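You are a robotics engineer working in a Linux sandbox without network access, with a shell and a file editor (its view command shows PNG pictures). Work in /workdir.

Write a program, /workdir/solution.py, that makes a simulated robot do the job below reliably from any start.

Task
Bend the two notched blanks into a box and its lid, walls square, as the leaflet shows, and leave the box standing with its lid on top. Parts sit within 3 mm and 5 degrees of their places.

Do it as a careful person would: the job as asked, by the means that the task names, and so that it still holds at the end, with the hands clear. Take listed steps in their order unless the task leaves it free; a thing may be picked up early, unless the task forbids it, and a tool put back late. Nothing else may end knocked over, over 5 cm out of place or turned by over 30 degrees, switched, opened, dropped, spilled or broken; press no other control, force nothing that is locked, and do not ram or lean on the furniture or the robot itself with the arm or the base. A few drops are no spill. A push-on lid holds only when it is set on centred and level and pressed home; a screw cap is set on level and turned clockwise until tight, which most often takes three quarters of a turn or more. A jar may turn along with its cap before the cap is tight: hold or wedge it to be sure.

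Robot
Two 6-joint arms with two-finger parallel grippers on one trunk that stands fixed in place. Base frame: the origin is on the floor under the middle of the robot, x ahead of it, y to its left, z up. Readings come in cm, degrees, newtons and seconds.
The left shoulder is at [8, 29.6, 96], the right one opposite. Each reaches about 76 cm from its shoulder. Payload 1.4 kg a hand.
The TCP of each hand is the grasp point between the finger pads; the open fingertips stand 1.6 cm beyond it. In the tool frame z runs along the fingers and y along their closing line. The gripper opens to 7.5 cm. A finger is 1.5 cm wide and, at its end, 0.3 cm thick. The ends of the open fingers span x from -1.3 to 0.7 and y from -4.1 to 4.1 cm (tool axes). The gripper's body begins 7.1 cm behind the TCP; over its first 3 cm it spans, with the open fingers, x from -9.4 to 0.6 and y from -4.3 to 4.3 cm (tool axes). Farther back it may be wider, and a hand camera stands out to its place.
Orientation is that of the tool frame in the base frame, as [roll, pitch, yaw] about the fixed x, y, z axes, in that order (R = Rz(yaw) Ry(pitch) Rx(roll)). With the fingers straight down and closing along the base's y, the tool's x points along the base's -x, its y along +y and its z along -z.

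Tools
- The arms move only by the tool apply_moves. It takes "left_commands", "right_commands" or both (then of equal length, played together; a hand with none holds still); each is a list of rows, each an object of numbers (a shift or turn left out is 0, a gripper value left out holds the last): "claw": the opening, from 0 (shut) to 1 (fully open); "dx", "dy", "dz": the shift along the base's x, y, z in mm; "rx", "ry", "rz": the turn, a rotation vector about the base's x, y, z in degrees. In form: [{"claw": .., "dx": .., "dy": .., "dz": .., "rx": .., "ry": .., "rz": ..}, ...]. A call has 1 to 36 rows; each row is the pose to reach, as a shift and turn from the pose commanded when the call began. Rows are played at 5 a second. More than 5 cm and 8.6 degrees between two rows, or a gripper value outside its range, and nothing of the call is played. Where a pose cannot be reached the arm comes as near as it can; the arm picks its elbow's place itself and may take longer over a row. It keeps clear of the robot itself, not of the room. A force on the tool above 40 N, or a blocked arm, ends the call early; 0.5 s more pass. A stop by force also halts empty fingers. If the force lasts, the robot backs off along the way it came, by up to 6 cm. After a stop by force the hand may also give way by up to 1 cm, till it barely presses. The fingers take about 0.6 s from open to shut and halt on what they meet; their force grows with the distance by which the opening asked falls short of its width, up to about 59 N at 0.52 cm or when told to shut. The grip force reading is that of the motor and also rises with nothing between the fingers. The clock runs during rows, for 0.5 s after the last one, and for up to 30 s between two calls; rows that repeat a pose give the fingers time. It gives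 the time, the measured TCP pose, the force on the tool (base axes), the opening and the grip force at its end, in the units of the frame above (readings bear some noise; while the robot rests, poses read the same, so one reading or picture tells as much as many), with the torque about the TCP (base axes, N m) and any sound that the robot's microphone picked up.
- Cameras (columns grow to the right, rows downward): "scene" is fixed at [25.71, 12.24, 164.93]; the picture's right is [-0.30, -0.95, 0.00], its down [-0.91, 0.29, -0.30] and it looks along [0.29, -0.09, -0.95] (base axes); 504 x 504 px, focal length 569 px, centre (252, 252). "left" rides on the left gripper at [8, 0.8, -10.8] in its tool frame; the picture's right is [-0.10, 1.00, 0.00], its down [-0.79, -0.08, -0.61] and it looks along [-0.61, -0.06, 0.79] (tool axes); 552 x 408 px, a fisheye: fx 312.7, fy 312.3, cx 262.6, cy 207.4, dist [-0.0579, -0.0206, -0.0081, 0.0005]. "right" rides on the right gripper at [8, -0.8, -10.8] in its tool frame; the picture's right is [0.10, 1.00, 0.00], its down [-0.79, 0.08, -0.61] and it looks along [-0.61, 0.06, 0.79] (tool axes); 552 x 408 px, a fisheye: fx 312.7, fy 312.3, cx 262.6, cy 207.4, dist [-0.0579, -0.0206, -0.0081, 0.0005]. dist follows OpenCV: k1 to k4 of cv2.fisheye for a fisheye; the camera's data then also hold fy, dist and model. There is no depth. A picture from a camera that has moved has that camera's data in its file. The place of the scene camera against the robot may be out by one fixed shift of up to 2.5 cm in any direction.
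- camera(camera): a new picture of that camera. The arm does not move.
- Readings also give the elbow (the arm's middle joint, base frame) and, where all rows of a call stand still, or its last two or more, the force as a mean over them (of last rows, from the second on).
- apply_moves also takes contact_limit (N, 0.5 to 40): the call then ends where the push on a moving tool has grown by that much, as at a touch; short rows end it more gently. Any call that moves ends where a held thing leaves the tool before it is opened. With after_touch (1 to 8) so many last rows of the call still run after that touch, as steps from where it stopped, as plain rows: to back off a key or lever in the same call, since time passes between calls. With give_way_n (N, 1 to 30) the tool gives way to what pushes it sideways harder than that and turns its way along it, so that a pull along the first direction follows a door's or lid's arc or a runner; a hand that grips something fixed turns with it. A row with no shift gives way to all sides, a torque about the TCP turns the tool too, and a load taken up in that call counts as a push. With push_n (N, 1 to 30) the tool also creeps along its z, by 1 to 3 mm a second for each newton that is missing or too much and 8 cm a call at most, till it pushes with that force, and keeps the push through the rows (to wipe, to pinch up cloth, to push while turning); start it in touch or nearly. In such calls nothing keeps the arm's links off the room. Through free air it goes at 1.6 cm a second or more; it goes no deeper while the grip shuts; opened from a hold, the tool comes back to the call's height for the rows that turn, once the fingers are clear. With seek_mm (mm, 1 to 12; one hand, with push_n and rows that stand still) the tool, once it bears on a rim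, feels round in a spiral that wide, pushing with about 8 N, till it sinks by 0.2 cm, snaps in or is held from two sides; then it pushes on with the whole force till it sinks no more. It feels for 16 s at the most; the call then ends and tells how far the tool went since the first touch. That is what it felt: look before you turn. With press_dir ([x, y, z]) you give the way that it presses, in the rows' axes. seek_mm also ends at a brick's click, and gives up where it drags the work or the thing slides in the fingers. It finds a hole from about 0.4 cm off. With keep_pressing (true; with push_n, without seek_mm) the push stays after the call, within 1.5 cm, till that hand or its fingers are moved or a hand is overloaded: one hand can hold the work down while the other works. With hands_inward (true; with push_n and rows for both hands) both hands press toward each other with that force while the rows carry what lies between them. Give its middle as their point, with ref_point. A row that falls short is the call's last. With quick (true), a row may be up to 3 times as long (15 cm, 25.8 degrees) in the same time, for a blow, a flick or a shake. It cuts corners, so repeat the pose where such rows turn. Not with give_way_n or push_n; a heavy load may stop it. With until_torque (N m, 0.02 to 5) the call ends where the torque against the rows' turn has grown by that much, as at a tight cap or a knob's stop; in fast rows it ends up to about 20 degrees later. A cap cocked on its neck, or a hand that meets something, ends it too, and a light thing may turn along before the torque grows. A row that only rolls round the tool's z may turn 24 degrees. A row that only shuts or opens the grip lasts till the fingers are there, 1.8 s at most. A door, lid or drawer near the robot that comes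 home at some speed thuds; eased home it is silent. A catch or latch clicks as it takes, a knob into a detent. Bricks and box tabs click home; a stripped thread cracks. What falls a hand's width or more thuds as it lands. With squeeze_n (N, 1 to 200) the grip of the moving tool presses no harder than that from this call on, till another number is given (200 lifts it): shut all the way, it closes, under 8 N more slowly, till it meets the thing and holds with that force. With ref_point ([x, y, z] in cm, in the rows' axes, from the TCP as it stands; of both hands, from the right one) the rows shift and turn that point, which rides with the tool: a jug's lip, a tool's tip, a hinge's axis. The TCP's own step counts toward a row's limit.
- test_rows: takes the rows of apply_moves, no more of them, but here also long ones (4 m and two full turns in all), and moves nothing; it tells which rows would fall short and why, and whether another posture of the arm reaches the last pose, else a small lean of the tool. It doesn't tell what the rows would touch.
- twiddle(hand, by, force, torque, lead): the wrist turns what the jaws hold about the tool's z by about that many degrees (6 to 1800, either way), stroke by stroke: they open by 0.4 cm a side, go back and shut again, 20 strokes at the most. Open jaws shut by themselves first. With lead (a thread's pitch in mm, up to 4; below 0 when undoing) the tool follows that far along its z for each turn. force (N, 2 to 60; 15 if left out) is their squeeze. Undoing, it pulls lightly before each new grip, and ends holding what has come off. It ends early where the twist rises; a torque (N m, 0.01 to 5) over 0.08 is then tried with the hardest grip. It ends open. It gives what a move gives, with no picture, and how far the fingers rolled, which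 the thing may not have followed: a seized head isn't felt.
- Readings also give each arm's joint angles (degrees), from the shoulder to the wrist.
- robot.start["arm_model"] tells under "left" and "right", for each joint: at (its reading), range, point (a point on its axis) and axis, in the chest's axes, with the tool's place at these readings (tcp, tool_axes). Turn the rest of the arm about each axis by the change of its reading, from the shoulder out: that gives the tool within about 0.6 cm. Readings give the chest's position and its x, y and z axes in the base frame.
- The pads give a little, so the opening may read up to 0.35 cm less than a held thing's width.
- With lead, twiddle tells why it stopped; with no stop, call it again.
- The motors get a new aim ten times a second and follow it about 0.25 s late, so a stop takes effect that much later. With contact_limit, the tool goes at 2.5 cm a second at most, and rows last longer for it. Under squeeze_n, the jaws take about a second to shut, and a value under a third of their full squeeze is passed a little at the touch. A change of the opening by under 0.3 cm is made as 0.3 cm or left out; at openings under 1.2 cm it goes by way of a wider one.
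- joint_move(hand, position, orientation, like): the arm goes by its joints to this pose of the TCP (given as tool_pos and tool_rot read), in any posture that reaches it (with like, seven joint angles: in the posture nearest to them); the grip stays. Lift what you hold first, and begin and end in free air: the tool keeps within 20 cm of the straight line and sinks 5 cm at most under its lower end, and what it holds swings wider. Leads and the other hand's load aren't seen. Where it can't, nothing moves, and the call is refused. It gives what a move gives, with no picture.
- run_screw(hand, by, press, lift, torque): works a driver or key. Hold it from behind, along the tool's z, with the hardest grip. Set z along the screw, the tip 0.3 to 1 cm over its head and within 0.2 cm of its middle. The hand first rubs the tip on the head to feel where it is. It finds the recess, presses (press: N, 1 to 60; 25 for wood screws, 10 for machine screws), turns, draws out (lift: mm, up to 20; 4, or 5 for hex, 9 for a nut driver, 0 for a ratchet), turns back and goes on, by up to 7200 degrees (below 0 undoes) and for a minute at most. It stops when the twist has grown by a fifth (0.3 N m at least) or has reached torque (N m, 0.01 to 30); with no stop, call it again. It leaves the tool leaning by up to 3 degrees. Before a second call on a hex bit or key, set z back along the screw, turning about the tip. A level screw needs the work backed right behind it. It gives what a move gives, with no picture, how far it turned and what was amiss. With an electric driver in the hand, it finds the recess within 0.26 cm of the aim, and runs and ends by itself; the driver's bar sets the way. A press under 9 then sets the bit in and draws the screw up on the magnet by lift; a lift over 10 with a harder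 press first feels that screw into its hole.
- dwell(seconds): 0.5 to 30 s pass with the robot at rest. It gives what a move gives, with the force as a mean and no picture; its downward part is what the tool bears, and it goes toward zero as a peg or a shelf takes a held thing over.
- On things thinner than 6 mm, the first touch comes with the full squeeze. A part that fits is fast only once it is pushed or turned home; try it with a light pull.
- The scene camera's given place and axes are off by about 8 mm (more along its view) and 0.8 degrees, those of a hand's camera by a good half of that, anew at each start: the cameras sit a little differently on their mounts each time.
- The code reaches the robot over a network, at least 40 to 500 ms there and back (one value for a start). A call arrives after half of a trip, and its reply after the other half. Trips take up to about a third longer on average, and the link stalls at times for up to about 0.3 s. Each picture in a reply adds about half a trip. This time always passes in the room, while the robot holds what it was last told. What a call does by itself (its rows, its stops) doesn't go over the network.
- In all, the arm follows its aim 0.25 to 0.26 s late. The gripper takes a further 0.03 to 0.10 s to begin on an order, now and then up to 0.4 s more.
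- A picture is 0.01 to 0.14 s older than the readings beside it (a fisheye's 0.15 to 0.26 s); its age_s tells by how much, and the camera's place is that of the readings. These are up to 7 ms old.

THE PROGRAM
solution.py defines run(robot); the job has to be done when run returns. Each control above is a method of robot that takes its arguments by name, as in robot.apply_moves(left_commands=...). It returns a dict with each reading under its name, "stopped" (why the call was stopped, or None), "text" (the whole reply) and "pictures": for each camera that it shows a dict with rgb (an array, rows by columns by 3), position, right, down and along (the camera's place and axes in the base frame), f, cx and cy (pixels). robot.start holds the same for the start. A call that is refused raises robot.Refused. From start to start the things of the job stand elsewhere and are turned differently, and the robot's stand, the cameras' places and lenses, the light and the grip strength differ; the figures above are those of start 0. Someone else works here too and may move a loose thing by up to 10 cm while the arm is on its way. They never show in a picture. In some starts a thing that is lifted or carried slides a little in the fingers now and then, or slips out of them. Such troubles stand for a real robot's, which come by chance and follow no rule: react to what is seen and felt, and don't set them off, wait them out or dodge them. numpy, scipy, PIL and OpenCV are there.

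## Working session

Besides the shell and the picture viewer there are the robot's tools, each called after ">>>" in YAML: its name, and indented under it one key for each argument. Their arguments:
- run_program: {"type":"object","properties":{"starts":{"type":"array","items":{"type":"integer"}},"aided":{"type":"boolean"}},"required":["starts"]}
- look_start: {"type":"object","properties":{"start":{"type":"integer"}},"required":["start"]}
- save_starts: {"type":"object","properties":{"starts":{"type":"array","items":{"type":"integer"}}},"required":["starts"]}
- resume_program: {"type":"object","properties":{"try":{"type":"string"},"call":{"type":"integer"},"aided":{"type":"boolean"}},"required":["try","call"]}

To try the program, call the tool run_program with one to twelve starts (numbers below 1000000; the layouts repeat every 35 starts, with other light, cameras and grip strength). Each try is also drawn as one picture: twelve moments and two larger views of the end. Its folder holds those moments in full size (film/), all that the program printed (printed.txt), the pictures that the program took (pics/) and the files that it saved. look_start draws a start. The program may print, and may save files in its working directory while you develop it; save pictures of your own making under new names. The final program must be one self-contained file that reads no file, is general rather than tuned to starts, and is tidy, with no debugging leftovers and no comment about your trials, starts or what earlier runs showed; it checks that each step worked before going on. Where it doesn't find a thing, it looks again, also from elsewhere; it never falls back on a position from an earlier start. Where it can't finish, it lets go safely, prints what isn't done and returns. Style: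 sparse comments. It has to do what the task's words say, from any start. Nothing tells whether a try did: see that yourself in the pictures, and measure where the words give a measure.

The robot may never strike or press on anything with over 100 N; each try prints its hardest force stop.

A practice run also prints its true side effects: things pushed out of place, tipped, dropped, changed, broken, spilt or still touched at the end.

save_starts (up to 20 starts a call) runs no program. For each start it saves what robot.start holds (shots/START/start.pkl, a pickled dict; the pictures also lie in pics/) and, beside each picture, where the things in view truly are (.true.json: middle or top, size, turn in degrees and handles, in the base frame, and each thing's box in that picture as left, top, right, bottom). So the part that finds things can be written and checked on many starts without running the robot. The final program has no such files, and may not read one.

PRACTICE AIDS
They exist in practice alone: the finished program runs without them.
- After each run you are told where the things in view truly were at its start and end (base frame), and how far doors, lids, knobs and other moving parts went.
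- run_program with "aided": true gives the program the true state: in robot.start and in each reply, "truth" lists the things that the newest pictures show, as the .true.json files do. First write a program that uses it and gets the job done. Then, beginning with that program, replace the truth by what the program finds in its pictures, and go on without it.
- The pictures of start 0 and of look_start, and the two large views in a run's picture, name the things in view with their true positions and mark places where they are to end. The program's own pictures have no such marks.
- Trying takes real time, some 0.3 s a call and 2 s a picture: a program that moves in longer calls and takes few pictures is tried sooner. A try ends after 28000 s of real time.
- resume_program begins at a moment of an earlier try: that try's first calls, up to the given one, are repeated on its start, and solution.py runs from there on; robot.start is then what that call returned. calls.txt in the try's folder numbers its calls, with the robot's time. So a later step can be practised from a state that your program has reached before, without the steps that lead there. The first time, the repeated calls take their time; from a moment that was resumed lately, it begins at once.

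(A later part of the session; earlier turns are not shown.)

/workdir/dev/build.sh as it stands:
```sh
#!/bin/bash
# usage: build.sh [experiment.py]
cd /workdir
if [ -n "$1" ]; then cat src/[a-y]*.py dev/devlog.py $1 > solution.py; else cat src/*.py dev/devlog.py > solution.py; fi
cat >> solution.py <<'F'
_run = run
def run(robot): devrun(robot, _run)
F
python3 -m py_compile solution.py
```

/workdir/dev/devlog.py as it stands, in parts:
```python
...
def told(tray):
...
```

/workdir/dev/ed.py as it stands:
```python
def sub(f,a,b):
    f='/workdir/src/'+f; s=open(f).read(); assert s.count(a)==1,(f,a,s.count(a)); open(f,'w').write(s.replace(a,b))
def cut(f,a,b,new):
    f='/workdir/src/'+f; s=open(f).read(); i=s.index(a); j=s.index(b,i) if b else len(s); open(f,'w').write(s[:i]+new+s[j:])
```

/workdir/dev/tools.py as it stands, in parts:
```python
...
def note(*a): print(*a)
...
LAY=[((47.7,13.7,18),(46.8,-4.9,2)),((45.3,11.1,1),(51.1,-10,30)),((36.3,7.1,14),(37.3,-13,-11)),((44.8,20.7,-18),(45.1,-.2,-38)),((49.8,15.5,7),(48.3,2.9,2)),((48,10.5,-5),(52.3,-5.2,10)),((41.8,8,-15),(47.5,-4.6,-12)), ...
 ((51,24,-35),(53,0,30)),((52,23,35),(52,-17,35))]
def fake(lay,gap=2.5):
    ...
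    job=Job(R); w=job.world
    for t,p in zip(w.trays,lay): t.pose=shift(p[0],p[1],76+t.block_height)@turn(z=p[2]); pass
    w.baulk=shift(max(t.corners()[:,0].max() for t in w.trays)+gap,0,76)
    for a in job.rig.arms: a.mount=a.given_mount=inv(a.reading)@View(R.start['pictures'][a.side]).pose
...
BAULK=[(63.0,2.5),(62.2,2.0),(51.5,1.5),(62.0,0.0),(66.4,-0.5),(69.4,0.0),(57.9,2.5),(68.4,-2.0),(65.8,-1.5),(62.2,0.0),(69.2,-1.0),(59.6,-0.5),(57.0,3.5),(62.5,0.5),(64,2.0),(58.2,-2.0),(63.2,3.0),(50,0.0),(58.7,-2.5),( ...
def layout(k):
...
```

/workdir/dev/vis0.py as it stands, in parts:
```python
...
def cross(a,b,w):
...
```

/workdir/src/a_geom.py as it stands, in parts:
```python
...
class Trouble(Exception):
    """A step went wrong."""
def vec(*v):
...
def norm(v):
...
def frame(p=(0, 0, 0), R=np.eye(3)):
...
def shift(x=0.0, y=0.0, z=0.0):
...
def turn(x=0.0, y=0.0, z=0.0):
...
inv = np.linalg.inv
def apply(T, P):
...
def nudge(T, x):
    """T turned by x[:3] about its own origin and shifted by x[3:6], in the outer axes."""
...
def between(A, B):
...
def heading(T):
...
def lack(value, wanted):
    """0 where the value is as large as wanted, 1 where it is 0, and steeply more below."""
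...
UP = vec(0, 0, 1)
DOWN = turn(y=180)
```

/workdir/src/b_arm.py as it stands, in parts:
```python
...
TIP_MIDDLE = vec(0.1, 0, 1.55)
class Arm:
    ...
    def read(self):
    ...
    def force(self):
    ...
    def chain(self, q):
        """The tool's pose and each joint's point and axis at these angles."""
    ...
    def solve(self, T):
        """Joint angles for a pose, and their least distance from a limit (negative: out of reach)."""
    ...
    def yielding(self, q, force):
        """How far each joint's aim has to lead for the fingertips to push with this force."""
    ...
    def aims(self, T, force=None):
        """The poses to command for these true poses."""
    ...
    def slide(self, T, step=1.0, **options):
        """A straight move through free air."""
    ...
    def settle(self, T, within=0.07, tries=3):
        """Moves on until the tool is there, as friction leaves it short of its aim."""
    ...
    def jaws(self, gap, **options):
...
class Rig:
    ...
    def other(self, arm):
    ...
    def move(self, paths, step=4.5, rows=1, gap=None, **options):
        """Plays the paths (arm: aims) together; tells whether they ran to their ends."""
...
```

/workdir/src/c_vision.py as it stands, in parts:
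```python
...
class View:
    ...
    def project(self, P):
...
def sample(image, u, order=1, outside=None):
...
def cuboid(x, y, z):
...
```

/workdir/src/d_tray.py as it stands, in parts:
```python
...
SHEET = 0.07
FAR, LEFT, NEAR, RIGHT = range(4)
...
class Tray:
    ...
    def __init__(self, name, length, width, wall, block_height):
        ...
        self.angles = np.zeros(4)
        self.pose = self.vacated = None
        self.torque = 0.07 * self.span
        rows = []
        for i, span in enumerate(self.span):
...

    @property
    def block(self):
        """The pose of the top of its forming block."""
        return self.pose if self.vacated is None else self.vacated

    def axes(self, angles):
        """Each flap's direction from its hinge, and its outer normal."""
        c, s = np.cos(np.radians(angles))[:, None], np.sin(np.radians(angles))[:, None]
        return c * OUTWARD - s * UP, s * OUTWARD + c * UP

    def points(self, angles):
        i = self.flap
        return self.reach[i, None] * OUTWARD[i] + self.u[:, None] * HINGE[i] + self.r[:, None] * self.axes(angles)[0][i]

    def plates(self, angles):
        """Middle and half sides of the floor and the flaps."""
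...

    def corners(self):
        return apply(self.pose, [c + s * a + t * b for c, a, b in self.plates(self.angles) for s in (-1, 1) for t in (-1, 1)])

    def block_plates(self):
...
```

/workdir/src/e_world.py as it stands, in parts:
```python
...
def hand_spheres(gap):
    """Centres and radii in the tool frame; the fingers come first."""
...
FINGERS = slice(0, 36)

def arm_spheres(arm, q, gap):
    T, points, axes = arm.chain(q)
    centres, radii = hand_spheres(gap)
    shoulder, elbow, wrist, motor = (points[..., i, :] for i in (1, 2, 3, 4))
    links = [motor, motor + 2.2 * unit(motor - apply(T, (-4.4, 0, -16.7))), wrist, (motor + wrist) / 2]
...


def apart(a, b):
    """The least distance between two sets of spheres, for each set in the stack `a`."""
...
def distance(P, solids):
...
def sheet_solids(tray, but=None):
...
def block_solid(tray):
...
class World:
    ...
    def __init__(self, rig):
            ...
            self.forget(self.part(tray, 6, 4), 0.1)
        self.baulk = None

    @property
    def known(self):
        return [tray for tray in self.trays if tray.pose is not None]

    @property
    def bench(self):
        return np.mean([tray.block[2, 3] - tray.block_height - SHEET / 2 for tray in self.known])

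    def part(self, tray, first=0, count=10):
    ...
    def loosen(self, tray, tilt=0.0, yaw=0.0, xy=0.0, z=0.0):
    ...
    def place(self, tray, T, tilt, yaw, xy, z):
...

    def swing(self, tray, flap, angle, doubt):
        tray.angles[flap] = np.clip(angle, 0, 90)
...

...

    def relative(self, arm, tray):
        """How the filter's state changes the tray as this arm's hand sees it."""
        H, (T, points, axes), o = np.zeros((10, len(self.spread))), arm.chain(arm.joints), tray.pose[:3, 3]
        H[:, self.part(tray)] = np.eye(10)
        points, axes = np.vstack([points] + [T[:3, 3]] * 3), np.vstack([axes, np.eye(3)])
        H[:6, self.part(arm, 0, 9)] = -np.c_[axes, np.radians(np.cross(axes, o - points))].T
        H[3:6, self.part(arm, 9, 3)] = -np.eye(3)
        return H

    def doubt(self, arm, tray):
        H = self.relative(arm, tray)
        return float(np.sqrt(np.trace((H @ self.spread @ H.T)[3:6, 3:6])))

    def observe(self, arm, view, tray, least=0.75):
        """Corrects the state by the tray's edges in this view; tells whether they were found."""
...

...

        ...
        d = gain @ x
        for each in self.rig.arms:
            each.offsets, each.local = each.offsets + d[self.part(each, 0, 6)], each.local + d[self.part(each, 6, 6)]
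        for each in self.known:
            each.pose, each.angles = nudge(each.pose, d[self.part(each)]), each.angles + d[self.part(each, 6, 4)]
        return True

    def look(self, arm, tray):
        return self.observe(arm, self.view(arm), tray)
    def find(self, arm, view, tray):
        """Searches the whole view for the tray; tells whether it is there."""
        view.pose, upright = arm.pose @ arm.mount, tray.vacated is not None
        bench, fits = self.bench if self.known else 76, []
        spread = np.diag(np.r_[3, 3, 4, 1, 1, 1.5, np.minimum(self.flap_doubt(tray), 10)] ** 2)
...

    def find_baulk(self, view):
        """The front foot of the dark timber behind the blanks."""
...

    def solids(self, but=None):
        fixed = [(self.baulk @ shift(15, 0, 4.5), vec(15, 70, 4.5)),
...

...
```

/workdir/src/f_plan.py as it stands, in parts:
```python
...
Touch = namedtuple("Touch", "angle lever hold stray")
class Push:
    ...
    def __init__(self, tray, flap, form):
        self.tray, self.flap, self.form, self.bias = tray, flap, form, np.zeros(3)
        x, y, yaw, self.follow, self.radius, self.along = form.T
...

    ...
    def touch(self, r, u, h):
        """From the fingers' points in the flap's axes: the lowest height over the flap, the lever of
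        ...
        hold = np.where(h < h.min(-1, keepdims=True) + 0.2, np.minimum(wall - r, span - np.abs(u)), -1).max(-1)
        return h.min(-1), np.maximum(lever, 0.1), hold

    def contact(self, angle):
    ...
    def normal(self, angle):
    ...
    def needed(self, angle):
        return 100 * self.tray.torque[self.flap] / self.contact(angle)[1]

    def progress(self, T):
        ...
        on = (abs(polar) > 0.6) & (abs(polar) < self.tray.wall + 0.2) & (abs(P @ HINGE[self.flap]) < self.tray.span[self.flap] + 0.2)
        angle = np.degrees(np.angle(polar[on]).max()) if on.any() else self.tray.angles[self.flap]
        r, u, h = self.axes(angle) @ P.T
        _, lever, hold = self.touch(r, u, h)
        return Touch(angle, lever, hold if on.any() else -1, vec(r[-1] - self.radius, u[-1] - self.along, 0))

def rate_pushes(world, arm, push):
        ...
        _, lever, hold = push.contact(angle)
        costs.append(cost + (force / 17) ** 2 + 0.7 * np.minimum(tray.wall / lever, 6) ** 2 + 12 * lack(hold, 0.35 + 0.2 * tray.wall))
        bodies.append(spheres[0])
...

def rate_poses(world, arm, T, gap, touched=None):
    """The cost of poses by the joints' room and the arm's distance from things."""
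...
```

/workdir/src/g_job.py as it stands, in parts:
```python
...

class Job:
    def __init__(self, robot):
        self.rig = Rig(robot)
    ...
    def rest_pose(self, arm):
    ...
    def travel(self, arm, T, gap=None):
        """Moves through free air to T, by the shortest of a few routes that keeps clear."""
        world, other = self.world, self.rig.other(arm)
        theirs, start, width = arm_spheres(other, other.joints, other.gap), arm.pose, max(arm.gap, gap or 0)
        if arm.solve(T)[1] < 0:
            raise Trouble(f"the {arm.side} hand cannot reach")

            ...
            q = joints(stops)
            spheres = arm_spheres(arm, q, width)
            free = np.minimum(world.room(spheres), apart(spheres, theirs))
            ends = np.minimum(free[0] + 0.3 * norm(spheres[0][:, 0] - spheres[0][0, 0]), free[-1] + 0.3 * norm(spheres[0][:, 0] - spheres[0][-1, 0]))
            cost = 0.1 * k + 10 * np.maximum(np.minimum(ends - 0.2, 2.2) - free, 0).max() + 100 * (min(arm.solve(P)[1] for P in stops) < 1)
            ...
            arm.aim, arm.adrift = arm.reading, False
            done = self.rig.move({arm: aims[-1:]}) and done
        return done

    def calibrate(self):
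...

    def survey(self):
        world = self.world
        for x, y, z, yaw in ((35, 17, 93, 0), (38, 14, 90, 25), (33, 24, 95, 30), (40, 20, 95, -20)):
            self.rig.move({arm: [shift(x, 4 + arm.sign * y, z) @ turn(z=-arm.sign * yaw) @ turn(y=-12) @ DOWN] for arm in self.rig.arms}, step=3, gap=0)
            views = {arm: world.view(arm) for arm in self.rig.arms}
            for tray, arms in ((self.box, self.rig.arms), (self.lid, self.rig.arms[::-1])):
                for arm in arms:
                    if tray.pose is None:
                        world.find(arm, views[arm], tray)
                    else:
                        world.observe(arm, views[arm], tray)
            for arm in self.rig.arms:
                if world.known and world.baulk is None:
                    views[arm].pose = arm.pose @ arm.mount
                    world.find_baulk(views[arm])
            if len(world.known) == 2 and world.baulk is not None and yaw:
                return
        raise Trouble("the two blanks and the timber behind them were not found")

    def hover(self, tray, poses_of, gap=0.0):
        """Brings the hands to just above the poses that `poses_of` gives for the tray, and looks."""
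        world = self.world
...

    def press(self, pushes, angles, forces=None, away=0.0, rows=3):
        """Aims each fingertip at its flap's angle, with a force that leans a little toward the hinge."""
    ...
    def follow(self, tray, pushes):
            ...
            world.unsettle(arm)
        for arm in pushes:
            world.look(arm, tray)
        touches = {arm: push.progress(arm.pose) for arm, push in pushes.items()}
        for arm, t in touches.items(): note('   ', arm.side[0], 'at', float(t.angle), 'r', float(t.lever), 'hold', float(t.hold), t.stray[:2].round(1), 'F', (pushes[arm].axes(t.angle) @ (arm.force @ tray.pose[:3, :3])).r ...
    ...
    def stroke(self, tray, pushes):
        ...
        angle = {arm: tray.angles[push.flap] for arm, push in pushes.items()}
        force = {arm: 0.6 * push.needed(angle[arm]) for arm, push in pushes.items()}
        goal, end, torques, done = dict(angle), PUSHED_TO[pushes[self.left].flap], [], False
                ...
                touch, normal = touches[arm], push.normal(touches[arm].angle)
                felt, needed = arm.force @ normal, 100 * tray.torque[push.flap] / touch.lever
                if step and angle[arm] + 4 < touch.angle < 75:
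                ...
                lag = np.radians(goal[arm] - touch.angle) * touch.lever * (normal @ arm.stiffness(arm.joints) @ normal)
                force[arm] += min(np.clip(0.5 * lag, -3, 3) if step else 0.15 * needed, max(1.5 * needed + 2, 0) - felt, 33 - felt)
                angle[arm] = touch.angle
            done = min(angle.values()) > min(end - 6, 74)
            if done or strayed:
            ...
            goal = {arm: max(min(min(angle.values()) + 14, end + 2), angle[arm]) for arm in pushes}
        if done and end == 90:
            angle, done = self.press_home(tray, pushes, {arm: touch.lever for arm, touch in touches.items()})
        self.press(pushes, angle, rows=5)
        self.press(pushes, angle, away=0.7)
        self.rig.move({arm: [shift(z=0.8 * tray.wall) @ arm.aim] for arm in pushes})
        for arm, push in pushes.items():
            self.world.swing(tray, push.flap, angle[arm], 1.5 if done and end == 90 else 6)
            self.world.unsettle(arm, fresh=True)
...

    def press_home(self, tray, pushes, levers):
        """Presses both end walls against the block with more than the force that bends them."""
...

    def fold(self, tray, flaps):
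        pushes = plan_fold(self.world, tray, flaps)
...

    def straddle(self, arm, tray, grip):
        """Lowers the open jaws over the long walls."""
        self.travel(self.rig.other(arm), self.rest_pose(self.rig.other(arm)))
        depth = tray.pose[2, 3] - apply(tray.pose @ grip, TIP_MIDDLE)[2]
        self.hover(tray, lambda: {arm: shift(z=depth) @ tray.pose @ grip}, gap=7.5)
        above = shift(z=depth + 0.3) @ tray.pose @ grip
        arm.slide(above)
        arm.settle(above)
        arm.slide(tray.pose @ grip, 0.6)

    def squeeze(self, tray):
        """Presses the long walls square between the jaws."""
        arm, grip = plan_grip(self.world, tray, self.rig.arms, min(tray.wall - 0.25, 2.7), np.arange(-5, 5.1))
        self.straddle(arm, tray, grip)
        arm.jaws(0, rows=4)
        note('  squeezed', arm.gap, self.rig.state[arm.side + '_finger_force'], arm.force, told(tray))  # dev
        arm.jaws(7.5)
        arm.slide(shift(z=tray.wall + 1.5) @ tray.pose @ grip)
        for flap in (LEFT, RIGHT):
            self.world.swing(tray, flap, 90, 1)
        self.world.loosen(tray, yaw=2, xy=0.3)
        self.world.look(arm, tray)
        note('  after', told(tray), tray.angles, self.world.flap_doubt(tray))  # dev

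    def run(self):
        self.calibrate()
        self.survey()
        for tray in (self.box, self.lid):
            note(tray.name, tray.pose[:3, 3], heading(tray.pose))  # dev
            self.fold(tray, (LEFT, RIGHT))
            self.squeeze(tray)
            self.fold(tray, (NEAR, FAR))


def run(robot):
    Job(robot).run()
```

View /workdir/tmp/m.png

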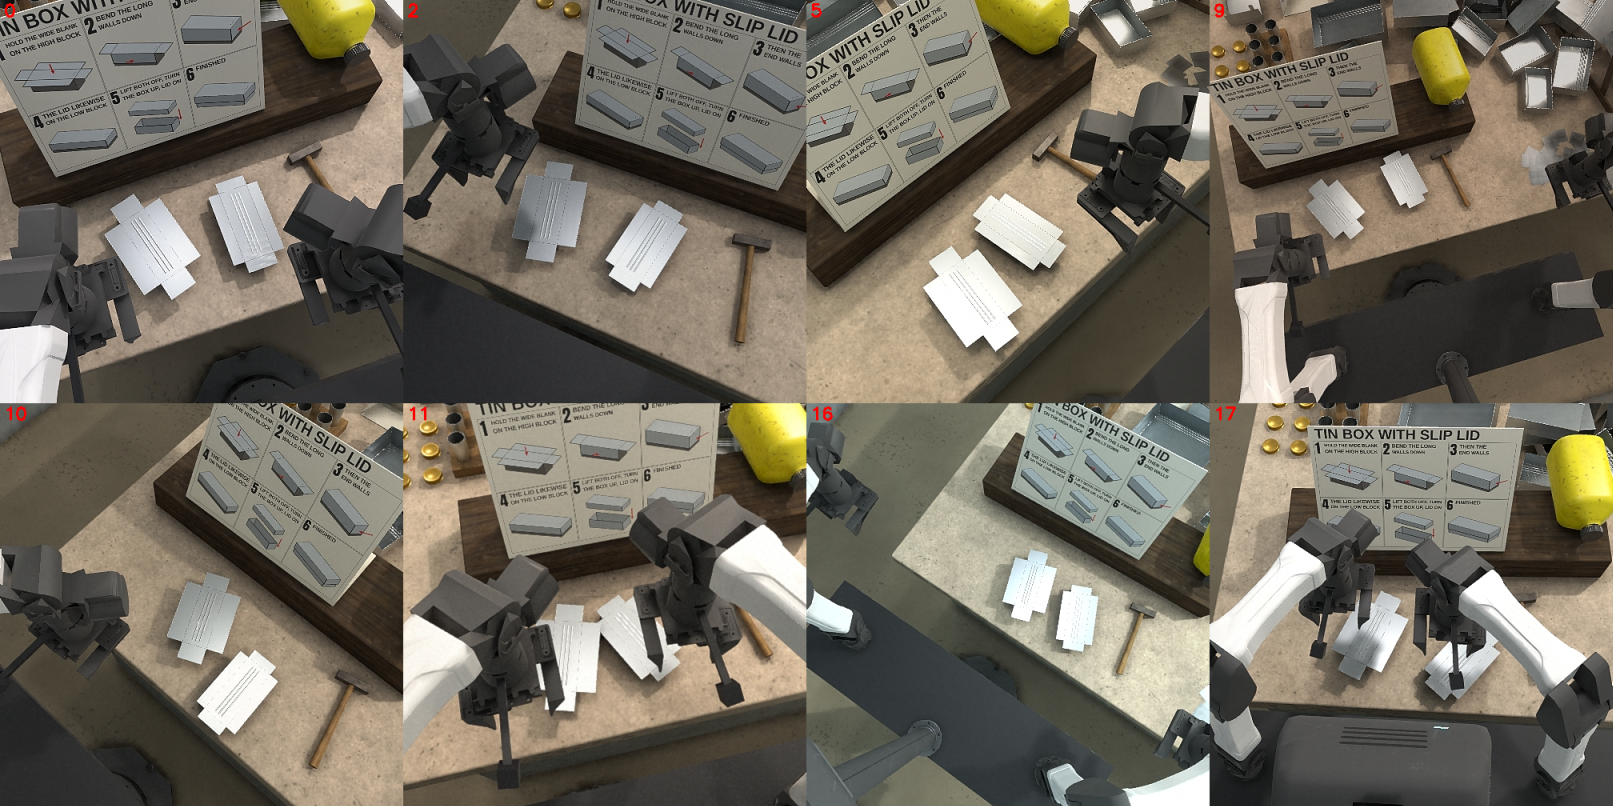

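```bash
cd /workdir && python3 - <<'E'
exec(open('/workdir/dev/ed.py').read())
# ---- trays that ride in a hand
sub('d_tray.py','        self.pose = self.vacated = None\n','        self.seat = self.holder = self.vacated = None\n')
sub('d_tray.py','''    @property
    def block(self):''','''    @property
    def pose(self):
        return self.seat if self.holder is None else self.holder.pose @ self.seat

    @pose.setter
    def pose(self, T):
        self.seat = T if self.holder is None else inv(self.holder.pose) @ T

    @property
    def rim_up(self):
        return self.pose[2, 2] < 0

    @property
    def block(self):''')
sub('d_tray.py','''    def corners(self):
        return apply(self.pose, [c + s * a + t * b for c, a, b in self.plates(self.angles) for s in (-1, 1) for t in (-1, 1)])
''','''    def hull(self):
        """Points all over the folded tray, in its own frame."""
        return cuboid((-self.reach[0], self.reach[0]), (-self.reach[1], self.reach[1]), (-self.wall, 0))
''')
sub('e_world.py','''        return [tray for tray in self.trays if tray.pose is not None]
''','''        return [tray for tray in self.trays if tray.seat is not None]
''')
sub('e_world.py','''        return np.mean([tray.block[2, 3] - tray.block_height - SHEET / 2 for tray in self.known])
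''','''        return np.mean([tray.block[2, 3] - tray.block_height - SHEET / 2 for tray in self.known] or [76])

    def load(self, arm):
        return next((tray for tray in self.trays if tray.holder is arm), None)
''')
sub('e_world.py','''    def swing(self''','''    def hand_over(self, tray, arm):
        """From now on the tray rides in this hand, or with None rests where it is."""
        T = tray.pose
        tray.vacated, tray.holder = tray.block, arm
        self.place(tray, T, 2, 2, 0.5, 0.5)

    def swing(self''')
cut('e_world.py','    def relative(self','    def doubt(self','''    def relative(self, arm, tray):
        """How the filter's state changes the tray as this arm's hand sees it."""
        H, origin = np.zeros((10, len(self.spread))), tray.pose[:3, 3]
        H[:, self.part(tray)] = np.eye(10)
        for each, sign in [(arm, -1)] + [(tray.holder, 1)] * (tray.holder is not None):
            T, points, axes = each.chain(each.joints)
            points, axes = np.vstack([points] + [T[:3, 3]] * 3), np.vstack([axes, np.eye(3)])
            H[:6, self.part(each, 0, 9)] += sign * np.c_[axes, np.radians(np.cross(axes, origin - points))].T
            H[3:6, self.part(each, 9, 3)] += sign * np.eye(3)
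        return H

''')
sub('e_world.py','''        for each in self.rig.arms:
            each.offsets, each.local = each.offsets + d[self.part(each, 0, 6)], each.local + d[self.part(each, 6, 6)]
        for each in self.known:
            each.pose, each.angles = nudge(each.pose, d[self.part(each)]), each.angles + d[self.part(each, 6, 4)]
''','''        for each in self.known:
            each.pose, each.angles = nudge(each.pose, d[self.part(each)]), each.angles + d[self.part(each, 6, 4)]
        for each in self.rig.arms:
            each.offsets, each.local = each.offsets + d[self.part(each, 0, 6)], each.local + d[self.part(each, 6, 6)]
''')
cut('e_world.py','    def solids(self',None,'''    def find_room(self, views):
        """A map of how far each place on the bench is from anything that doesn't look like bare bench."""
        P = np.stack(np.meshgrid(np.arange(10, 70, 0.5), np.arange(-40, 50, 0.5), [self.bench], indexing="ij"), -1)[:, :, 0]
        off, bare = distance(P, [block_solid(tray) for tray in self.known]), np.zeros(P.shape[:2], bool)
        for view in views:
            u = view.project(P)
            seen = sample(view.hidden, u, 0, 1) == 0
            around = seen & (off > 3) & (off < 9)
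            if around.sum() > 200:
                light, warmth = np.log(sample(view.grey, u) + 10), sample(view.warmth, u)
                bare |= seen & (np.abs(light - np.median(light[around])) < 0.28) & (np.abs(warmth - np.median(warmth[around])) < 0.13)
        bare = cv2.medianBlur(bare.astype("u1"), 3)
        self.bare = cv2.distanceTransform(np.pad(bare[1:-1, 1:-1], 1), cv2.DIST_L2, 5) / 2

    def margin(self, P):
        """How far these points are from anything else on the bench."""
        return np.minimum(sample(self.bare, (P[..., 1::-1] - (-40, 10)) * 2, 1, 0), distance(P, self.solids()))

    def solids(self, but=()):
        fixed = []
        if self.baulk is not None:
            fixed += [(self.baulk @ shift(15, 0, 4.5), vec(15, 70, 4.5)),
                      (self.baulk @ shift(1.6, 0, 9) @ turn(y=16) @ shift(10, 0, 15), vec(10, 70, 15))]
        for tray in self.known:
            fixed += [block_solid(tray)] * (tray not in but or tray.vacated is not None) + sheet_solids(tray) * (tray not in but)
        return fixed

    def room(self, spheres, touched=None, carried=None):
        """The free distance around an arm; its fingers may be at the `touched` tray."""
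        P, radii = spheres
        d = np.minimum(distance(P, self.solids((touched, carried))), P[..., 2] - self.bench - np.where(radii > 1, 1.0, -0.8))
        if touched is not None:
            body = P[..., FINGERS.stop:, :]
            d[..., FINGERS.stop:] = np.minimum(d[..., FINGERS.stop:], distance(body, sheet_solids(touched) + [block_solid(touched)]))
        return (d - radii).min(-1)
''')
sub('e_world.py','        self.baulk = None\n','        self.baulk = self.bare = None\n')
sub('e_world.py','''def arm_spheres(arm, q, gap):
    T, points, axes = arm.chain(q)
    centres, radii = hand_spheres(gap)
''','''def arm_spheres(arm, q, gap, load=None):
    T, points, axes = arm.chain(q)
    centres, radii = hand_spheres(gap)
    if load is not None:
        centres, radii = np.vstack([centres, apply(load.seat, load.hull())]), np.r_[radii, np.full(64, 0.5)]
''')
sub('e_world.py','bench, fits = self.bench if self.known else 76, []','bench, fits = self.bench, []')
# ---- strokes
sub('f_plan.py','return h.min(-1), np.maximum(lever, 0.1), hold','return h.min(-1), np.maximum(lever, 0.3 * wall), hold')
sub('f_plan.py','0.7 * np.minimum(tray.wall / lever, 6) ** 2','0.9 * (tray.wall / lever) ** 2')
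sub('f_plan.py','''        return 100 * self.tray.torque[self.flap] / self.contact(angle)[1]
''','''        return self.force_at(self.contact(angle)[1])

    def force_at(self, lever):
        return 100 * self.tray.torque[self.flap] / lever
''')
sub('f_plan.py','''        angle = np.degrees(np.angle(polar[on]).max()) if on.any() else self.tray.angles[self.flap]
''','''        angle = max(np.degrees(np.angle(polar[on]).max(initial=-1)), self.reached - 5)
''')
sub('f_plan.py','self.tray, self.flap, self.form, self.bias = tray, flap, form, np.zeros(3)','self.tray, self.flap, self.form = tray, flap, form\n        self.bias, self.reached = np.zeros(3), tray.angles[flap]')
sub('f_plan.py','''        _, lever, hold = self.touch(r, u, h)
        return Touch(angle, lever, hold if on.any() else -1,''','''        height, lever, hold = self.touch(r, u, h)
        return Touch(angle, lever, hold if height < 0.4 else -1,''')
cut('f_plan.py','def rate_poses',None,'''def rate_poses(world, arm, T, touched, limit=40):
    """The cost of poses of the open hand, by the joints' room and the arm's distance from things."""
    q, room = arm.solve(T)
    cost = 4 * lack(room - 2, 20)
    some = cost < limit
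    cost[some] += 6 * lack(world.room(arm_spheres(arm, q[some], 7.5), touched) - 0.3, 1.8)
    return cost


def grips_on(tray, from_rim, depth, places=(-3, -1.5, 0, 1.5, 3)):
    """Grips across the long walls, in the tray's frame, and what each costs by itself."""
    x, lean, way = (v.ravel() for v in np.meshgrid(places, np.arange(-40, 41, 8), (0, 180)))
    face = shift(z=-tray.wall) @ turn(x=180) if from_rim else np.eye(4)
    return face @ shift(x, 0, -depth) @ turn(y=lean) @ turn(z=way) @ DOWN @ frame(-TIP_MIDDLE), (lean / 35) ** 2 + (x / 4) ** 2


def rate_visits(world, arm, tray, poses, grips):
    """The cost of coming down to each grip at each pose of the tray."""
    T = np.reshape(poses, (-1, 1, 4, 4)) @ grips
    return np.maximum(rate_poses(world, arm, T, tray), 4 * lack(arm.solve(shift(z=tray.wall + 2.5) @ T)[1] - 2, 20))


def cheapest(costs, what):
    if not np.size(costs) or np.min(costs) > 30:
        raise Trouble(f"no clear way to {what}")
    note('  cheapest', what, float(np.min(costs)))  # dev
    return np.unravel_index(np.argmin(costs), np.shape(costs))


def plan_squeeze(world, tray):
    grips, cost = grips_on(tray, False, min(tray.wall - 0.25, 2.7), np.arange(-5, 5.1))
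    i, _, k = cheapest([cost + rate_visits(world, arm, tray, tray.pose, grips) for arm in world.rig.arms], f"grip the {tray.name}")
    return world.rig.arms[i], grips[k]


def rate_carrying(world, tray, goals):
    """The cost, by arm, goal and grip, of moving the tray with the same side up; and the grips."""
    if tray.holder is not None:
        grips = inv(tray.seat)[None]
        return [rate_visits(world, arm, tray, goals, grips) + 99 * (arm is not tray.holder) for arm in world.rig.arms], grips
    grips, cost = grips_on(tray, tray.rim_up, tray.grip_depth, (-2, 0, 2))
    return [cost + rate_visits(world, arm, tray, tray.pose, grips) + rate_visits(world, arm, tray, goals, grips) for arm in world.rig.arms], grips


def free_spots(world, tray, rim_up):
    """Poses in which the tray could stand on the bench, with their costs."""
    x, y, yaw = (v.ravel() for v in np.meshgrid(np.arange(22, 60, 2.0), np.arange(-20, 42, 2.0), np.arange(-90, 90, 15)))
    spots = shift(x, y, world.bench + SHEET / 2 + (0 if rim_up else tray.wall)) @ turn(z=yaw) @ turn(x=180 * rim_up)
    cost = 6 * lack(world.margin(apply(spots, tray.hull()[::4])).min(-1) - 1.5, 5) + ((x - 38) / 25) ** 2 + ((y - 8) / 25) ** 2
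    chosen = []
    for k in np.argsort(cost)[:3000]:
        if cost[k] < 8 and len(chosen) < 40 and all(np.hypot(x[k] - x[j], y[k] - y[j]) + abs(yaw[k] - yaw[j]) / 8 > 5 for j in chosen):
            chosen.append(k)
    return np.concatenate([spots[chosen], spots[chosen] @ turn(z=180)]), np.tile(cost[chosen], 2)


def lid_seat(box_pose, box):
    return box_pose @ turn(x=180) @ shift(z=box.wall + SHEET / 2)


def plan_turn(world, tray):
    """How one hand passes the tray to the other, which sets it down the other way up: the giver, its grip,
    the tray's pose at the meeting, the taker's grip, and the spot."""
    from_rim = tray.rim_up if tray.holder is None else tray.seat[2, 2] > 0
    spots, spot_cost = free_spots(world, tray, not from_rim)
    if tray is world.box and len(spots):
        covering = np.min(rate_carrying(world, world.lid, lid_seat(spots, tray))[0], (0, 2))
        spot_cost = spot_cost + np.tile(np.minimum(covering.reshape(2, -1).min(0), 10), 2)
    cheapest(spot_cost, f"set the {tray.name} down")
    gives, give_cost = grips_on(tray, from_rim, tray.grip_depth) if tray.holder is None else (inv(tray.seat)[None], np.zeros(1))
    takes, take_cost = grips_on(tray, not from_rim, tray.grip_depth)
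    rng, plans, costs = np.random.default_rng(2), [], []
    for giver in [tray.holder] if tray.holder else world.rig.arms:
        taker = world.rig.other(giver)
        picking = give_cost + (0 if tray.holder else rate_visits(world, giver, tray, tray.pose, gives)[0])
        setting = take_cost + spot_cost[:, None] + rate_visits(world, taker, tray, spots, takes)
        g, t = (rng.choice(len(c), 60000, p=np.exp(c.min() - c) / np.exp(c.min() - c).sum()) for c in (picking / 1.5, setting.min(0) / 1.5))
        meet = frame(rng.uniform((26, -10, world.bench + 9), (46, 20, world.bench + 24), (60000, 3)), Rotation.random(60000, rng).as_matrix())
        for scale in (1, 0.5, 0.25):
            poses = meet @ gives[g], meet @ takes[t], meet @ takes[t] @ shift(z=-6)
            cost = picking[g] + setting.min(0)[t] + (meet[:, 2, 3] - world.bench) / 12
            cost += sum(4 * lack(arm.solve(T)[1] - 2, 25) for arm, T in zip((giver, taker, taker), poses))
            some = np.argsort(cost)[:400]
            mine, theirs = (arm_spheres(arm, arm.solve(T[some])[0], 7.5) for arm, T in zip((giver, taker), poses))
            gap = np.array([apart((a, mine[1]), (b, theirs[1])) for a, b in zip(mine[0], theirs[0])])
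            cost = cost[some] + 8 * lack(gap - 0.8, 1.8) + sum(4 * lack(world.room(s, carried=tray) - 1, 3) for s in (mine, theirs))
            best = some[np.argsort(cost)[:40]]
            plans.append((giver, gives[g[best[0]]], meet[best[0]], takes[t[best[0]]], spots[setting[:, t[best[0]]].argmin()]))
            costs.append(cost.min())
            g, t = np.repeat(g[best], 60), np.repeat(t[best], 60)
            meet = nudge(np.repeat(meet[best], 60, 0), scale * vec(12, 12, 12, 3, 3, 3) * rng.standard_normal((2400, 6)))
    return plans[cheapest(costs, f"turn the {tray.name} over")[0]]
''')
sub('d_tray.py','        self.torque = 0.07 * self.span\n','        self.torque, self.grip_depth = 0.07 * self.span, 0.4 + 0.6 * wall\n')
sub('f_plan.py','from_rim = tray.rim_up if tray.holder is None else tray.seat[2, 2] > 0','from_rim = tray.rim_up if tray.holder is None else tray.held_by_rim')
sub('d_tray.py','''    @property
    def block(self):''','''    @property
    def held_by_rim(self):
        return self.seat[2, 2] > 0

    @property
    def block(self):''')
E
cat > tmp/t4.py <<'E'
exec(open('dev/tools.py').read())
import time
from multiprocessing import Pool
def one(k):
    out=[]
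    globals()['note']=lambda *a: out.append(' '.join(f'{x:.1f}' if isinstance(x,float) else str(x) for x in a[2:]))
    job=layout(k); w=job.world; t0=time.time()
    for t in w.trays: t.angles[:]=90
    X,Y=np.meshgrid(np.arange(10,70,.5),np.arange(-40,50,.5),indexing='ij')
    w.bare=cv2.distanceTransform(((X>BAULK[k][0]-33)&(Y<LAY[k][0][1]+22)&(Y>LAY[k][1][1]-10)).astype('u1'),cv2.DIST_L2,5)/2
    try:
        a,g,m,t,s=plan_turn(w,w.box)
        d=lambda g:'x%.0f l%.0f'%(apply(g,TIP_MIDDLE)[0],np.degrees(np.arcsin(g[0,2])))
        out.append(f'{a.side} give {d(g)} take {d(t)} meet {m[:3,3].round()} ax {m[:3,0].round(1)} spot {s[:2,3]} {heading(s):.0f}')
    except Trouble as e: out.append('FAIL '+str(e))
    return f'{k} {time.time()-t0:.0f}s '+' | '.join(out)
with Pool(2) as p:
    for r in p.map(one,range(len(LAY))): print(r)
E
sed -i 's/t.corners()\[:,0\].max()/t.pose[0,3]+11/' dev/tools.py
OMP_NUM_THREADS=1 timeout 550 python3 tmp/t4.py 2>&1 | sed -E 's/ +/ /g; s/\.0\b//g' | cut -c1-170
```

```text
0 2s 1.3 | 5.4 | right give x-3 l32 take x3 l-0 meet [39. -6. 98.] ax [ 0.4 0.2 -0.9] spot [44. 26.] -165
1 2s 1.3 | 4.8 | left give x3 l40 take x-3 l-0 meet [47. 18. 87.] ax [ 0.7 -0. -0.7] spot [38. -4.] -105
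2 2s 0.8 | 4 | right give x3 l16 take x-2 l8 meet [42. -9. 97.] ax [ 0.7 -0. -0.7] spot [32. 18.] -165
3 2s 1.4 | 6.2 | left give x2 l16 take x-3 l32 meet [40. 0. 87.] ax [ 0.1 0.2 -1. ] spot [42. 12.] -15
4 1s 1 | 8.3 | right give x-3 l40 take x2 l8 meet [47. -5. 99.] ax [ 1. 0.2 -0.1] spot [46. 28.] 0
5 1s 2.2 | 6.3 | right give x-3 l40 take x2 l-8 meet [ 26. -13. 93.] ax [-0.3 0.2 -0.9] spot [50. 22.] -180
6 2s 1 | 4.2 | right give x-3 l24 take x2 l16 meet [37. 20. 87.] ax [-0.4 0.1 -0.9] spot [40. 20.] -15
7 1s 2.4 | 6.1 | left give x-3 l40 take x2 l-8 meet [43. 22. 90.] ax [ 0.8 -0.1 -0.6] spot [46. -4.] -180
8 1s 1.5 | 5.9 | right give x-3 l32 take x2 l16 meet [44. 13. 86.] ax [ 0.5 0.3 -0.8] spot [46. 24.] -15
9 2s 0.9 | 5.2 | left give x3 l0 take x-2 l24 meet [48. 0. 94.] ax [ 1. 0.1 -0.1] spot [42. 8.] 15
10 1s 2.2 | 6.5 | right give x-3 l24 take x2 l16 meet [ 37. -10. 99.] ax [ 1. 0.1 -0.2] spot [50. 14.] 15
11 1s 1.7 | 4.5 | left give x2 l16 take x-3 l24 meet [41. 6. 87.] ax [-0. 0.2 -1. ] spot [40. 12.] -15
12 2s 0.6 | 4.7 | right give x2 l32 take x-3 l-0 meet [39. -8. 97.] ax [ 0.8 0.2 -0.6] spot [38. 22.] -165
13 2s 0.9 | 6 | right give x-3 l40 take x2 l8 meet [43. -7. 98.] ax [ 1. 0.1 -0.2] spot [44. 30.] 0
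14 2s 1.5 | 5.2 | left give x-3 l24 take x3 l-0 meet [35. 17. 95.] ax [ 0.4 0. -0.9] spot [38. 4.] -90
15 2s 1.4 | 9.1 | left give x-3 l40 take x3 l-16 meet [43. 25. 96.] ax [ 0.3 -0.2 -0.9] spot [30. 16.] -90
16 2s 1.6 | 5.5 | right give x2 l24 take x-3 l16 meet [40. -3. 90.] ax [ 0. -0.1 -1. ] spot [42. 12.] 30
17 2s 0.9 | 3.2 | right give x-3 l24 take x2 l8 meet [36. 15. 88.] ax [ 0.1 0.4 -0.9] spot [36. 22.] 0
18 2s 0.9 | 5.8 | left give x2 l0 take x-3 l24 meet [46. 13. 97.] ax [ 0.9 0.4 -0.1] spot [32. 2.] 90
19 2s 0.8 | 4.1 | left give x2 l8 take x-3 l16 meet [45. 13. 95.] ax [ 0.9 0.2 -0.4] spot [36. 8.] -15
20 2s 1.4 | 5.1 | left give x2 l8 take x-3 l32 meet [49. 9. 91.] ax [ 1. 0.2 -0.2] spot [46. 8.] 30
21 2s 0.2 | 3.7 | left give x-3 l32 take x3 l-0 meet [47. 10. 92.] ax [ 0.7 -0.2 -0.7] spot [40. -2.] -90
```

```bash
cd /workdir && python3 - <<'E'
exec(open('/workdir/dev/ed.py').read())
sub('f_plan.py','''(meet[:, 2, 3] - world.bench) / 12
''','''(meet[:, 2, 3] - world.bench) / 8
            cost += 2 * lack(np.maximum(world.margin(meet[:, :3, 3] * (1, 1, 0) + UP * world.bench), 0), 8)
''')
sub('g_job.py','''        theirs, start, width = arm_spheres(other, other.joints, other.gap), arm.pose, max(arm.gap, gap or 0)
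''','''        theirs, start, width = arm_spheres(other, other.joints, other.gap), arm.pose, max(arm.gap, gap or 0)
        load = world.load(arm)
''')
sub('g_job.py','''            spheres = arm_spheres(arm, q, width)
            free = np.minimum(world.room(spheres), apart(spheres, theirs))
''','''            spheres = arm_spheres(arm, q, width, load)
            free = np.minimum(world.room(spheres, carried=load), apart(spheres, theirs))
''')
sub('g_job.py','''            done = self.rig.move({arm: aims[-1:]}) and done
        return done
''','''            done = done and self.rig.move({arm: aims[-1:]})
        self.check_grip(arm)
        if not done:
            raise Trouble(f"the {arm.side} arm was stopped on its way")

    def park(self, *arms):
        for arm in arms:
            if norm(between(arm.pose, self.rest_pose(arm))) > 6:
                self.travel(arm, self.rest_pose(arm))
''')
sub('g_job.py','''        for arm in pushes:
            self.travel(arm, self.rest_pose(arm))
''','''        self.park(*pushes)
''')
cut('g_job.py','    def hover(self','    def press(self','''    def hover(self, tray, poses_of, gap=0.0, away=UP):
        """Brings the hands to just short of the poses that `poses_of` gives for the tray, and looks."""
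        world = self.world
        for _ in range(4):
            goals = {arm: frame(away * min(1.2 + 2 * world.doubt(arm, tray), 5)) @ T for arm, T in poses_of().items()}
            for arm, T in goals.items():
                self.travel(arm, T, gap)
            ahead = {arm: between(arm.pose, T)[3:] for arm, T in poses_of().items()}
            world.loosen(tray, yaw=0.3, xy=0.05)
            if not any([world.look(arm, tray) for arm in goals]):
                break
            if all(norm(between(arm.pose, T)[3:] - ahead[arm]) < 0.4 for arm, T in poses_of().items()):
                return
        raise Trouble(f"lost sight of the {tray.name}")

''')
sub('g_job.py','force = {arm: 0.6 * push.needed(angle[arm]) for','force = {arm: min(0.6 * push.needed(angle[arm]), 20) for')
sub('g_job.py','felt, needed = arm.force @ normal, 100 * tray.torque[push.flap] / touch.lever','felt, needed = arm.force @ normal, push.force_at(touch.lever)')
sub('g_job.py','''                force[arm] += min(np.clip(0.5 * lag, -3, 3) if step else 0.15 * needed, max(1.5 * needed + 2, 0) - felt, 33 - felt)
                angle[arm] = touch.angle
''','''                force[arm] += min(np.clip(0.5 * lag, -3, 3) if step else 0.25 * force[arm], 1.5 * needed + 2 - felt, 33 - felt)
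                angle[arm] = touch.angle
                if felt > 0.5 * needed:
                    push.reached = max(push.reached, touch.angle)
''')
cut('g_job.py','        if done and end == 90:\n            angle, done','        self.press(pushes, angle, rows=5)','''        if done and end == 90:
            angle = self.press_home(tray, pushes, force, touches)
            done = min(angle.values()) > 85
''')
sub('g_job.py','self.world.swing(tray, push.flap, angle[arm], 1.5 if done and end == 90 else 6)','self.world.swing(tray, push.flap, *((90, 1.5) if done and end == 90 else (angle[arm], 6)))')
cut('g_job.py','    def press_home','    def fold(','''    def press_home(self, tray, pushes, force, touches):
        """Presses both end walls against the block, with more than the force that bends them."""
        wanted = {arm: min(1.2 * push.force_at(touches[arm].lever) + 3, 21) for arm, push in pushes.items()}
        self.press(pushes, dict.fromkeys(pushes, 90), force, rows=4)
        for _ in range(6):
            short = {arm: wanted[arm] - arm.force @ push.normal(90) for arm, push in pushes.items()}
            note('    home', [round(float(v)) for v in wanted.values()], [round(float(v)) for v in short.values()], told(tray))  # dev
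            if max(short.values()) < 0.5:
                break
            extra = {arm: arm.yielding(arm.joints, -np.clip(short[arm] + 1, 0, 3) * push.normal(93)) for arm, push in pushes.items()}
            if not self.rig.move({arm: [arm.chain(arm.solve(arm.aim)[0] + extra[arm])[0]] for arm in pushes}, rows=2):
                break
        return {arm: touch.angle for arm, touch in self.follow(tray, pushes).items()}

''')
cut('g_job.py','    def straddle',None,'''    def straddle(self, arm, tray, grip):
        """Brings the open jaws over the long walls."""
        away = -np.sign(grip[2, 2]) * tray.pose[:3, 2]
        self.hover(tray, lambda: {arm: frame(away * tray.grip_depth) @ tray.pose @ grip}, 7.5, away)
        before = frame(away * (tray.grip_depth + 0.5)) @ tray.pose @ grip
        arm.slide(before)
        arm.settle(before)
        if not arm.slide(tray.pose @ grip, 0.6) or between(arm.pose, tray.pose @ grip)[3:] @ away < -0.8:
            arm.slide(before)
            raise Trouble(f"the fingers met the {tray.name}")
        arm.settle(tray.pose @ grip, 0.12, 1)

    def withdraw(self, arm, tray):
        """Opens the jaws and backs out past the tray's walls."""
        arm.jaws(7.5, rows=3)
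        way = tray.pose[:3, 2]
        arm.slide(frame(-np.sign(way @ arm.pose[:3, 2]) * way * (tray.wall + 1.5)) @ arm.pose)

    def squeeze(self, tray):
        """Presses the long walls square between the jaws."""
        arm, grip = plan_squeeze(self.world, tray)
        self.park(self.rig.other(arm))
        self.straddle(arm, tray, grip)
        arm.jaws(0, rows=4)
        square = abs(arm.gap - 2 * tray.reach[LEFT]) < 0.2
        note('  squeezed', arm.gap, self.rig.state[arm.side + '_finger_force'], arm.force, told(tray))  # dev
        self.withdraw(arm, tray)
        self.world.loosen(tray, yaw=2, xy=0.3)
        for flap in (LEFT, RIGHT):
            self.world.swing(tray, flap, *((90, 1) if square else (tray.angles[flap], 12)))
        self.world.look(arm, tray)
        if not square:
            raise Trouble(f"the long walls of the {tray.name} are not square")

    # ---- carrying

    def check_grip(self, arm):
        tray = self.world.load(arm)
        if tray is not None and arm.gap < 2 * tray.reach[LEFT] - 0.8:
            self.world.hand_over(tray, None)
            raise Trouble(f"the {tray.name} slipped out of the {arm.side} hand")

    def see_grip(self, arm):
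        """Measures how the tray sits in the fingers, where it may have slid."""
        tray, view = self.world.load(arm), self.world.view(arm)
        for doubt in (1, 5):
            self.world.loosen(tray, 2 * doubt, 2 * doubt, 0.2 * doubt, 0.2 * doubt)
            if self.world.observe(arm, view, tray, 0.65):
                return
        raise Trouble(f"the {tray.name} is not seen in the {arm.side} hand")

    def grasp(self, arm, tray, grip):
        self.straddle(arm, tray, grip)
        arm.jaws(0, rows=3)
        note('  grasp', arm.gap, arm.force, told(tray))  # dev
        if abs(arm.gap - 2 * tray.reach[LEFT]) > 0.4:
            self.withdraw(arm, tray)
            raise Trouble(f"the {arm.side} hand missed the {tray.name}")
        self.world.hand_over(tray, arm)

    def pick(self, arm, tray, grip):
        self.park(self.rig.other(arm))
        self.grasp(arm, tray, grip)
        arm.slide(shift(z=tray.wall + 2) @ arm.pose, 0.6)
        self.check_grip(arm)
        self.see_grip(arm)
        note('  picked', told(tray))  # dev

    def holding_at(self, tray, T):
        """The pose of the hand that brings its tray to T."""
        return T @ inv(tray.seat)

    def lower(self, arm, T, beyond):
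        """Goes down to T and on until something bears the load; returns how far above T that was."""
        arm.slide(T, 0.4)
        for _ in range(int(beyond / 0.2)):
            if arm.reading[2, 3] - arm.aim[2, 3] > 0.4 and arm.force[2] > 5 or not self.rig.move({arm: [shift(z=-0.2) @ arm.aim]}):
                break
        note('  lowered', float(arm.reading[2, 3] - arm.aim[2, 3]), arm.force, between(T, arm.pose))  # dev
        self.check_grip(arm)
        return arm.pose[2, 3] - T[2, 3]

    def set_down(self, tray, spot):
        arm, world = tray.holder, self.world
        self.travel(arm, shift(z=2.5) @ self.holding_at(tray, spot))
        self.see_grip(arm)
        arm.settle(shift(z=1) @ self.holding_at(tray, spot), 0.15)
        self.lower(arm, self.holding_at(tray, spot), 1.6)
        world.hand_over(tray, None)
        world.place(tray, frame([*tray.pose[:2, 3], spot[2, 3]], spot[:3, :3]), 0.3, 3, 0.6, 0.3)
        self.withdraw(arm, tray)
        if not world.look(arm, tray):
            raise Trouble(f"the {tray.name} is not where it was set down")
        note('  set down', tray.pose[:3, 3], heading(tray.pose), told(tray))  # dev

    def turn_over(self, tray):
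        giver, give, meet, take, spot = plan_turn(self.world, tray)
        taker = self.rig.other(giver)
        note('turn', giver.side, meet[:3, 3], spot[:3, 3], heading(spot))  # dev
        if tray.holder is None:
            self.pick(giver, tray, give)
        self.park(taker)
        self.travel(giver, meet @ give)
        self.see_grip(giver)
        self.grasp(taker, tray, take)
        self.withdraw(giver, tray)
        self.park(giver)
        self.check_grip(taker)
        self.see_grip(taker)
        self.set_down(tray, spot)

    def cover(self):
        """Hooks one corner of the tilted lid over the box, and draws the box along while levelling the lid."""
        world, box, lid = self.world, self.box, self.lid
        ways = turn(z=vec(0, 180))
        costs, grips = rate_carrying(world, lid, lid_seat(box.pose, box) @ ways)
        i, way, k = cheapest(costs, "carry the lid to the box")
        arm = self.rig.arms[i]
        if lid.holder is None:
            self.pick(arm, lid, grips[k])
        self.park(self.rig.other(arm))
        sx, sy, _ = np.sign(apply(inv(lid.seat), arm.mount[:3, 3]))
        corner = vec(sx * lid.reach[FAR], sy * lid.reach[LEFT], -lid.wall)

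        def hand(roll, pitch, yaw, x, y, depth):
            T = shift(corner[0] + sx * x, corner[1] + sy * y, -depth) @ turn(-sy * roll, sx * pitch, -sx * sy * yaw) @ frame(-corner)
            return self.holding_at(lid, lid_seat(box.pose, box) @ ways[way] @ T)

        for x, y, height in ((-4, 4, 4), (-1.5, 1.5, 1.8), (0.5, 0.5, 0.8)):
            self.travel(arm, hand(12, 5, 1.5, x, y, -height))
            self.see_grip(arm)
            seen = world.look(arm, box)
            note('  over', seen, world.doubt(arm, box))  # dev
        for step in ENTRY:
            arm.slide(hand(*step), 0.4)
            arm.settle(hand(*step), 0.1, 2)
            note('  entry', between(hand(*step), arm.pose), arm.force.round(), told(lid)[16:], told(box)[16:])  # dev
            self.rig.robot.camera(camera=arm.side)  # dev
        short = self.lower(arm, hand(0, 0, 0, *ENTRY[-1][3:5], lid.wall), 1.2)
        note('  home', float(short), told(lid), told(box))  # dev
        world.hand_over(lid, None)
        self.withdraw(arm, lid)
        note('  left', told(lid), told(box))  # dev

    def run(self):
        self.calibrate()
        self.survey()
        for tray in (self.box, self.lid):
            note(tray.name, tray.pose[:3, 3], heading(tray.pose))  # dev
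            self.fold(tray, (LEFT, RIGHT))
            self.squeeze(tray)
            self.fold(tray, (NEAR, FAR))
        self.park(*self.rig.arms)
        self.survey()
        self.turn_over(self.box)
        self.cover()
        self.park(*self.rig.arms)


def run(robot):
    Job(robot).run()
''')
sub('g_job.py','\nclass Job:','''
# The lid's way onto the box: its roll, pitch and yaw, and its low corner's offset and depth below the rim.
ENTRY = ((12, 5, 1.5, 0.5, 0.5, 0.65), (12, 5, 1.5, -0.6, 0.4, 0.65), (12, 0, 1, -0.9, 0.2, 0.7), (12, 0, 0, -1, -0.6, 0.7), (0, 0, 0, -1, -1.1, 0.9))


class Job:''')
cut('g_job.py','    def survey(self','    def hover','''    def survey(self):
        world, taken = self.world, []
        for x, y, z, yaw in ((35, 17, 93, 0), (38, 14, 90, 25), (33, 24, 95, 30), (40, 20, 95, -20)):
            self.rig.move({arm: [shift(x, 4 + arm.sign * y, z) @ turn(z=-arm.sign * yaw) @ turn(y=-12) @ DOWN] for arm in self.rig.arms}, step=3, gap=0)
            views = {arm: world.view(arm) for arm in self.rig.arms}
            for tray, arms in ((self.box, self.rig.arms), (self.lid, self.rig.arms[::-1])):
                for arm in arms:
                    if tray.pose is None:
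                        world.find(arm, views[arm], tray)
                    else:
                        world.observe(arm, views[arm], tray)
            for arm in self.rig.arms:
                views[arm].pose = arm.pose @ arm.mount
                if world.known and world.baulk is None:
                    world.find_baulk(views[arm])
            taken += views.values()
            if len(world.known) == 2 and world.baulk is not None and yaw:
                return world.find_room(taken)
        raise Trouble("the two blanks and the timber behind them were not found")

''')
E
cat > dev/e9.py <<'E'
def run(robot):
    note(sorted(robot.start))
    job=Job(robot)
    job.rig.move({a:[shift(z=8)@a.aim] for a in job.rig.arms})
    job.rig.move({a:[shift(-5,a.sign*15,0)@a.aim] for a in job.rig.arms})
    job.calibrate()
    for t in job.world.trays: t.angles[:]=90
    job.survey()
    cv2.imwrite('bare.png',np.clip(job.world.bare*25,0,255).astype('u1')[::-1,::-1])
    job.turn_over(job.box); job.cover(); job.park(*job.rig.arms)
E
dev/build.sh dev/e9.py; tail -3 runs/018_start14/calls.txt
```

```text
302 455.4 s apply_moves
303 457.1 s apply_moves
304 458.5 s apply_moves
```

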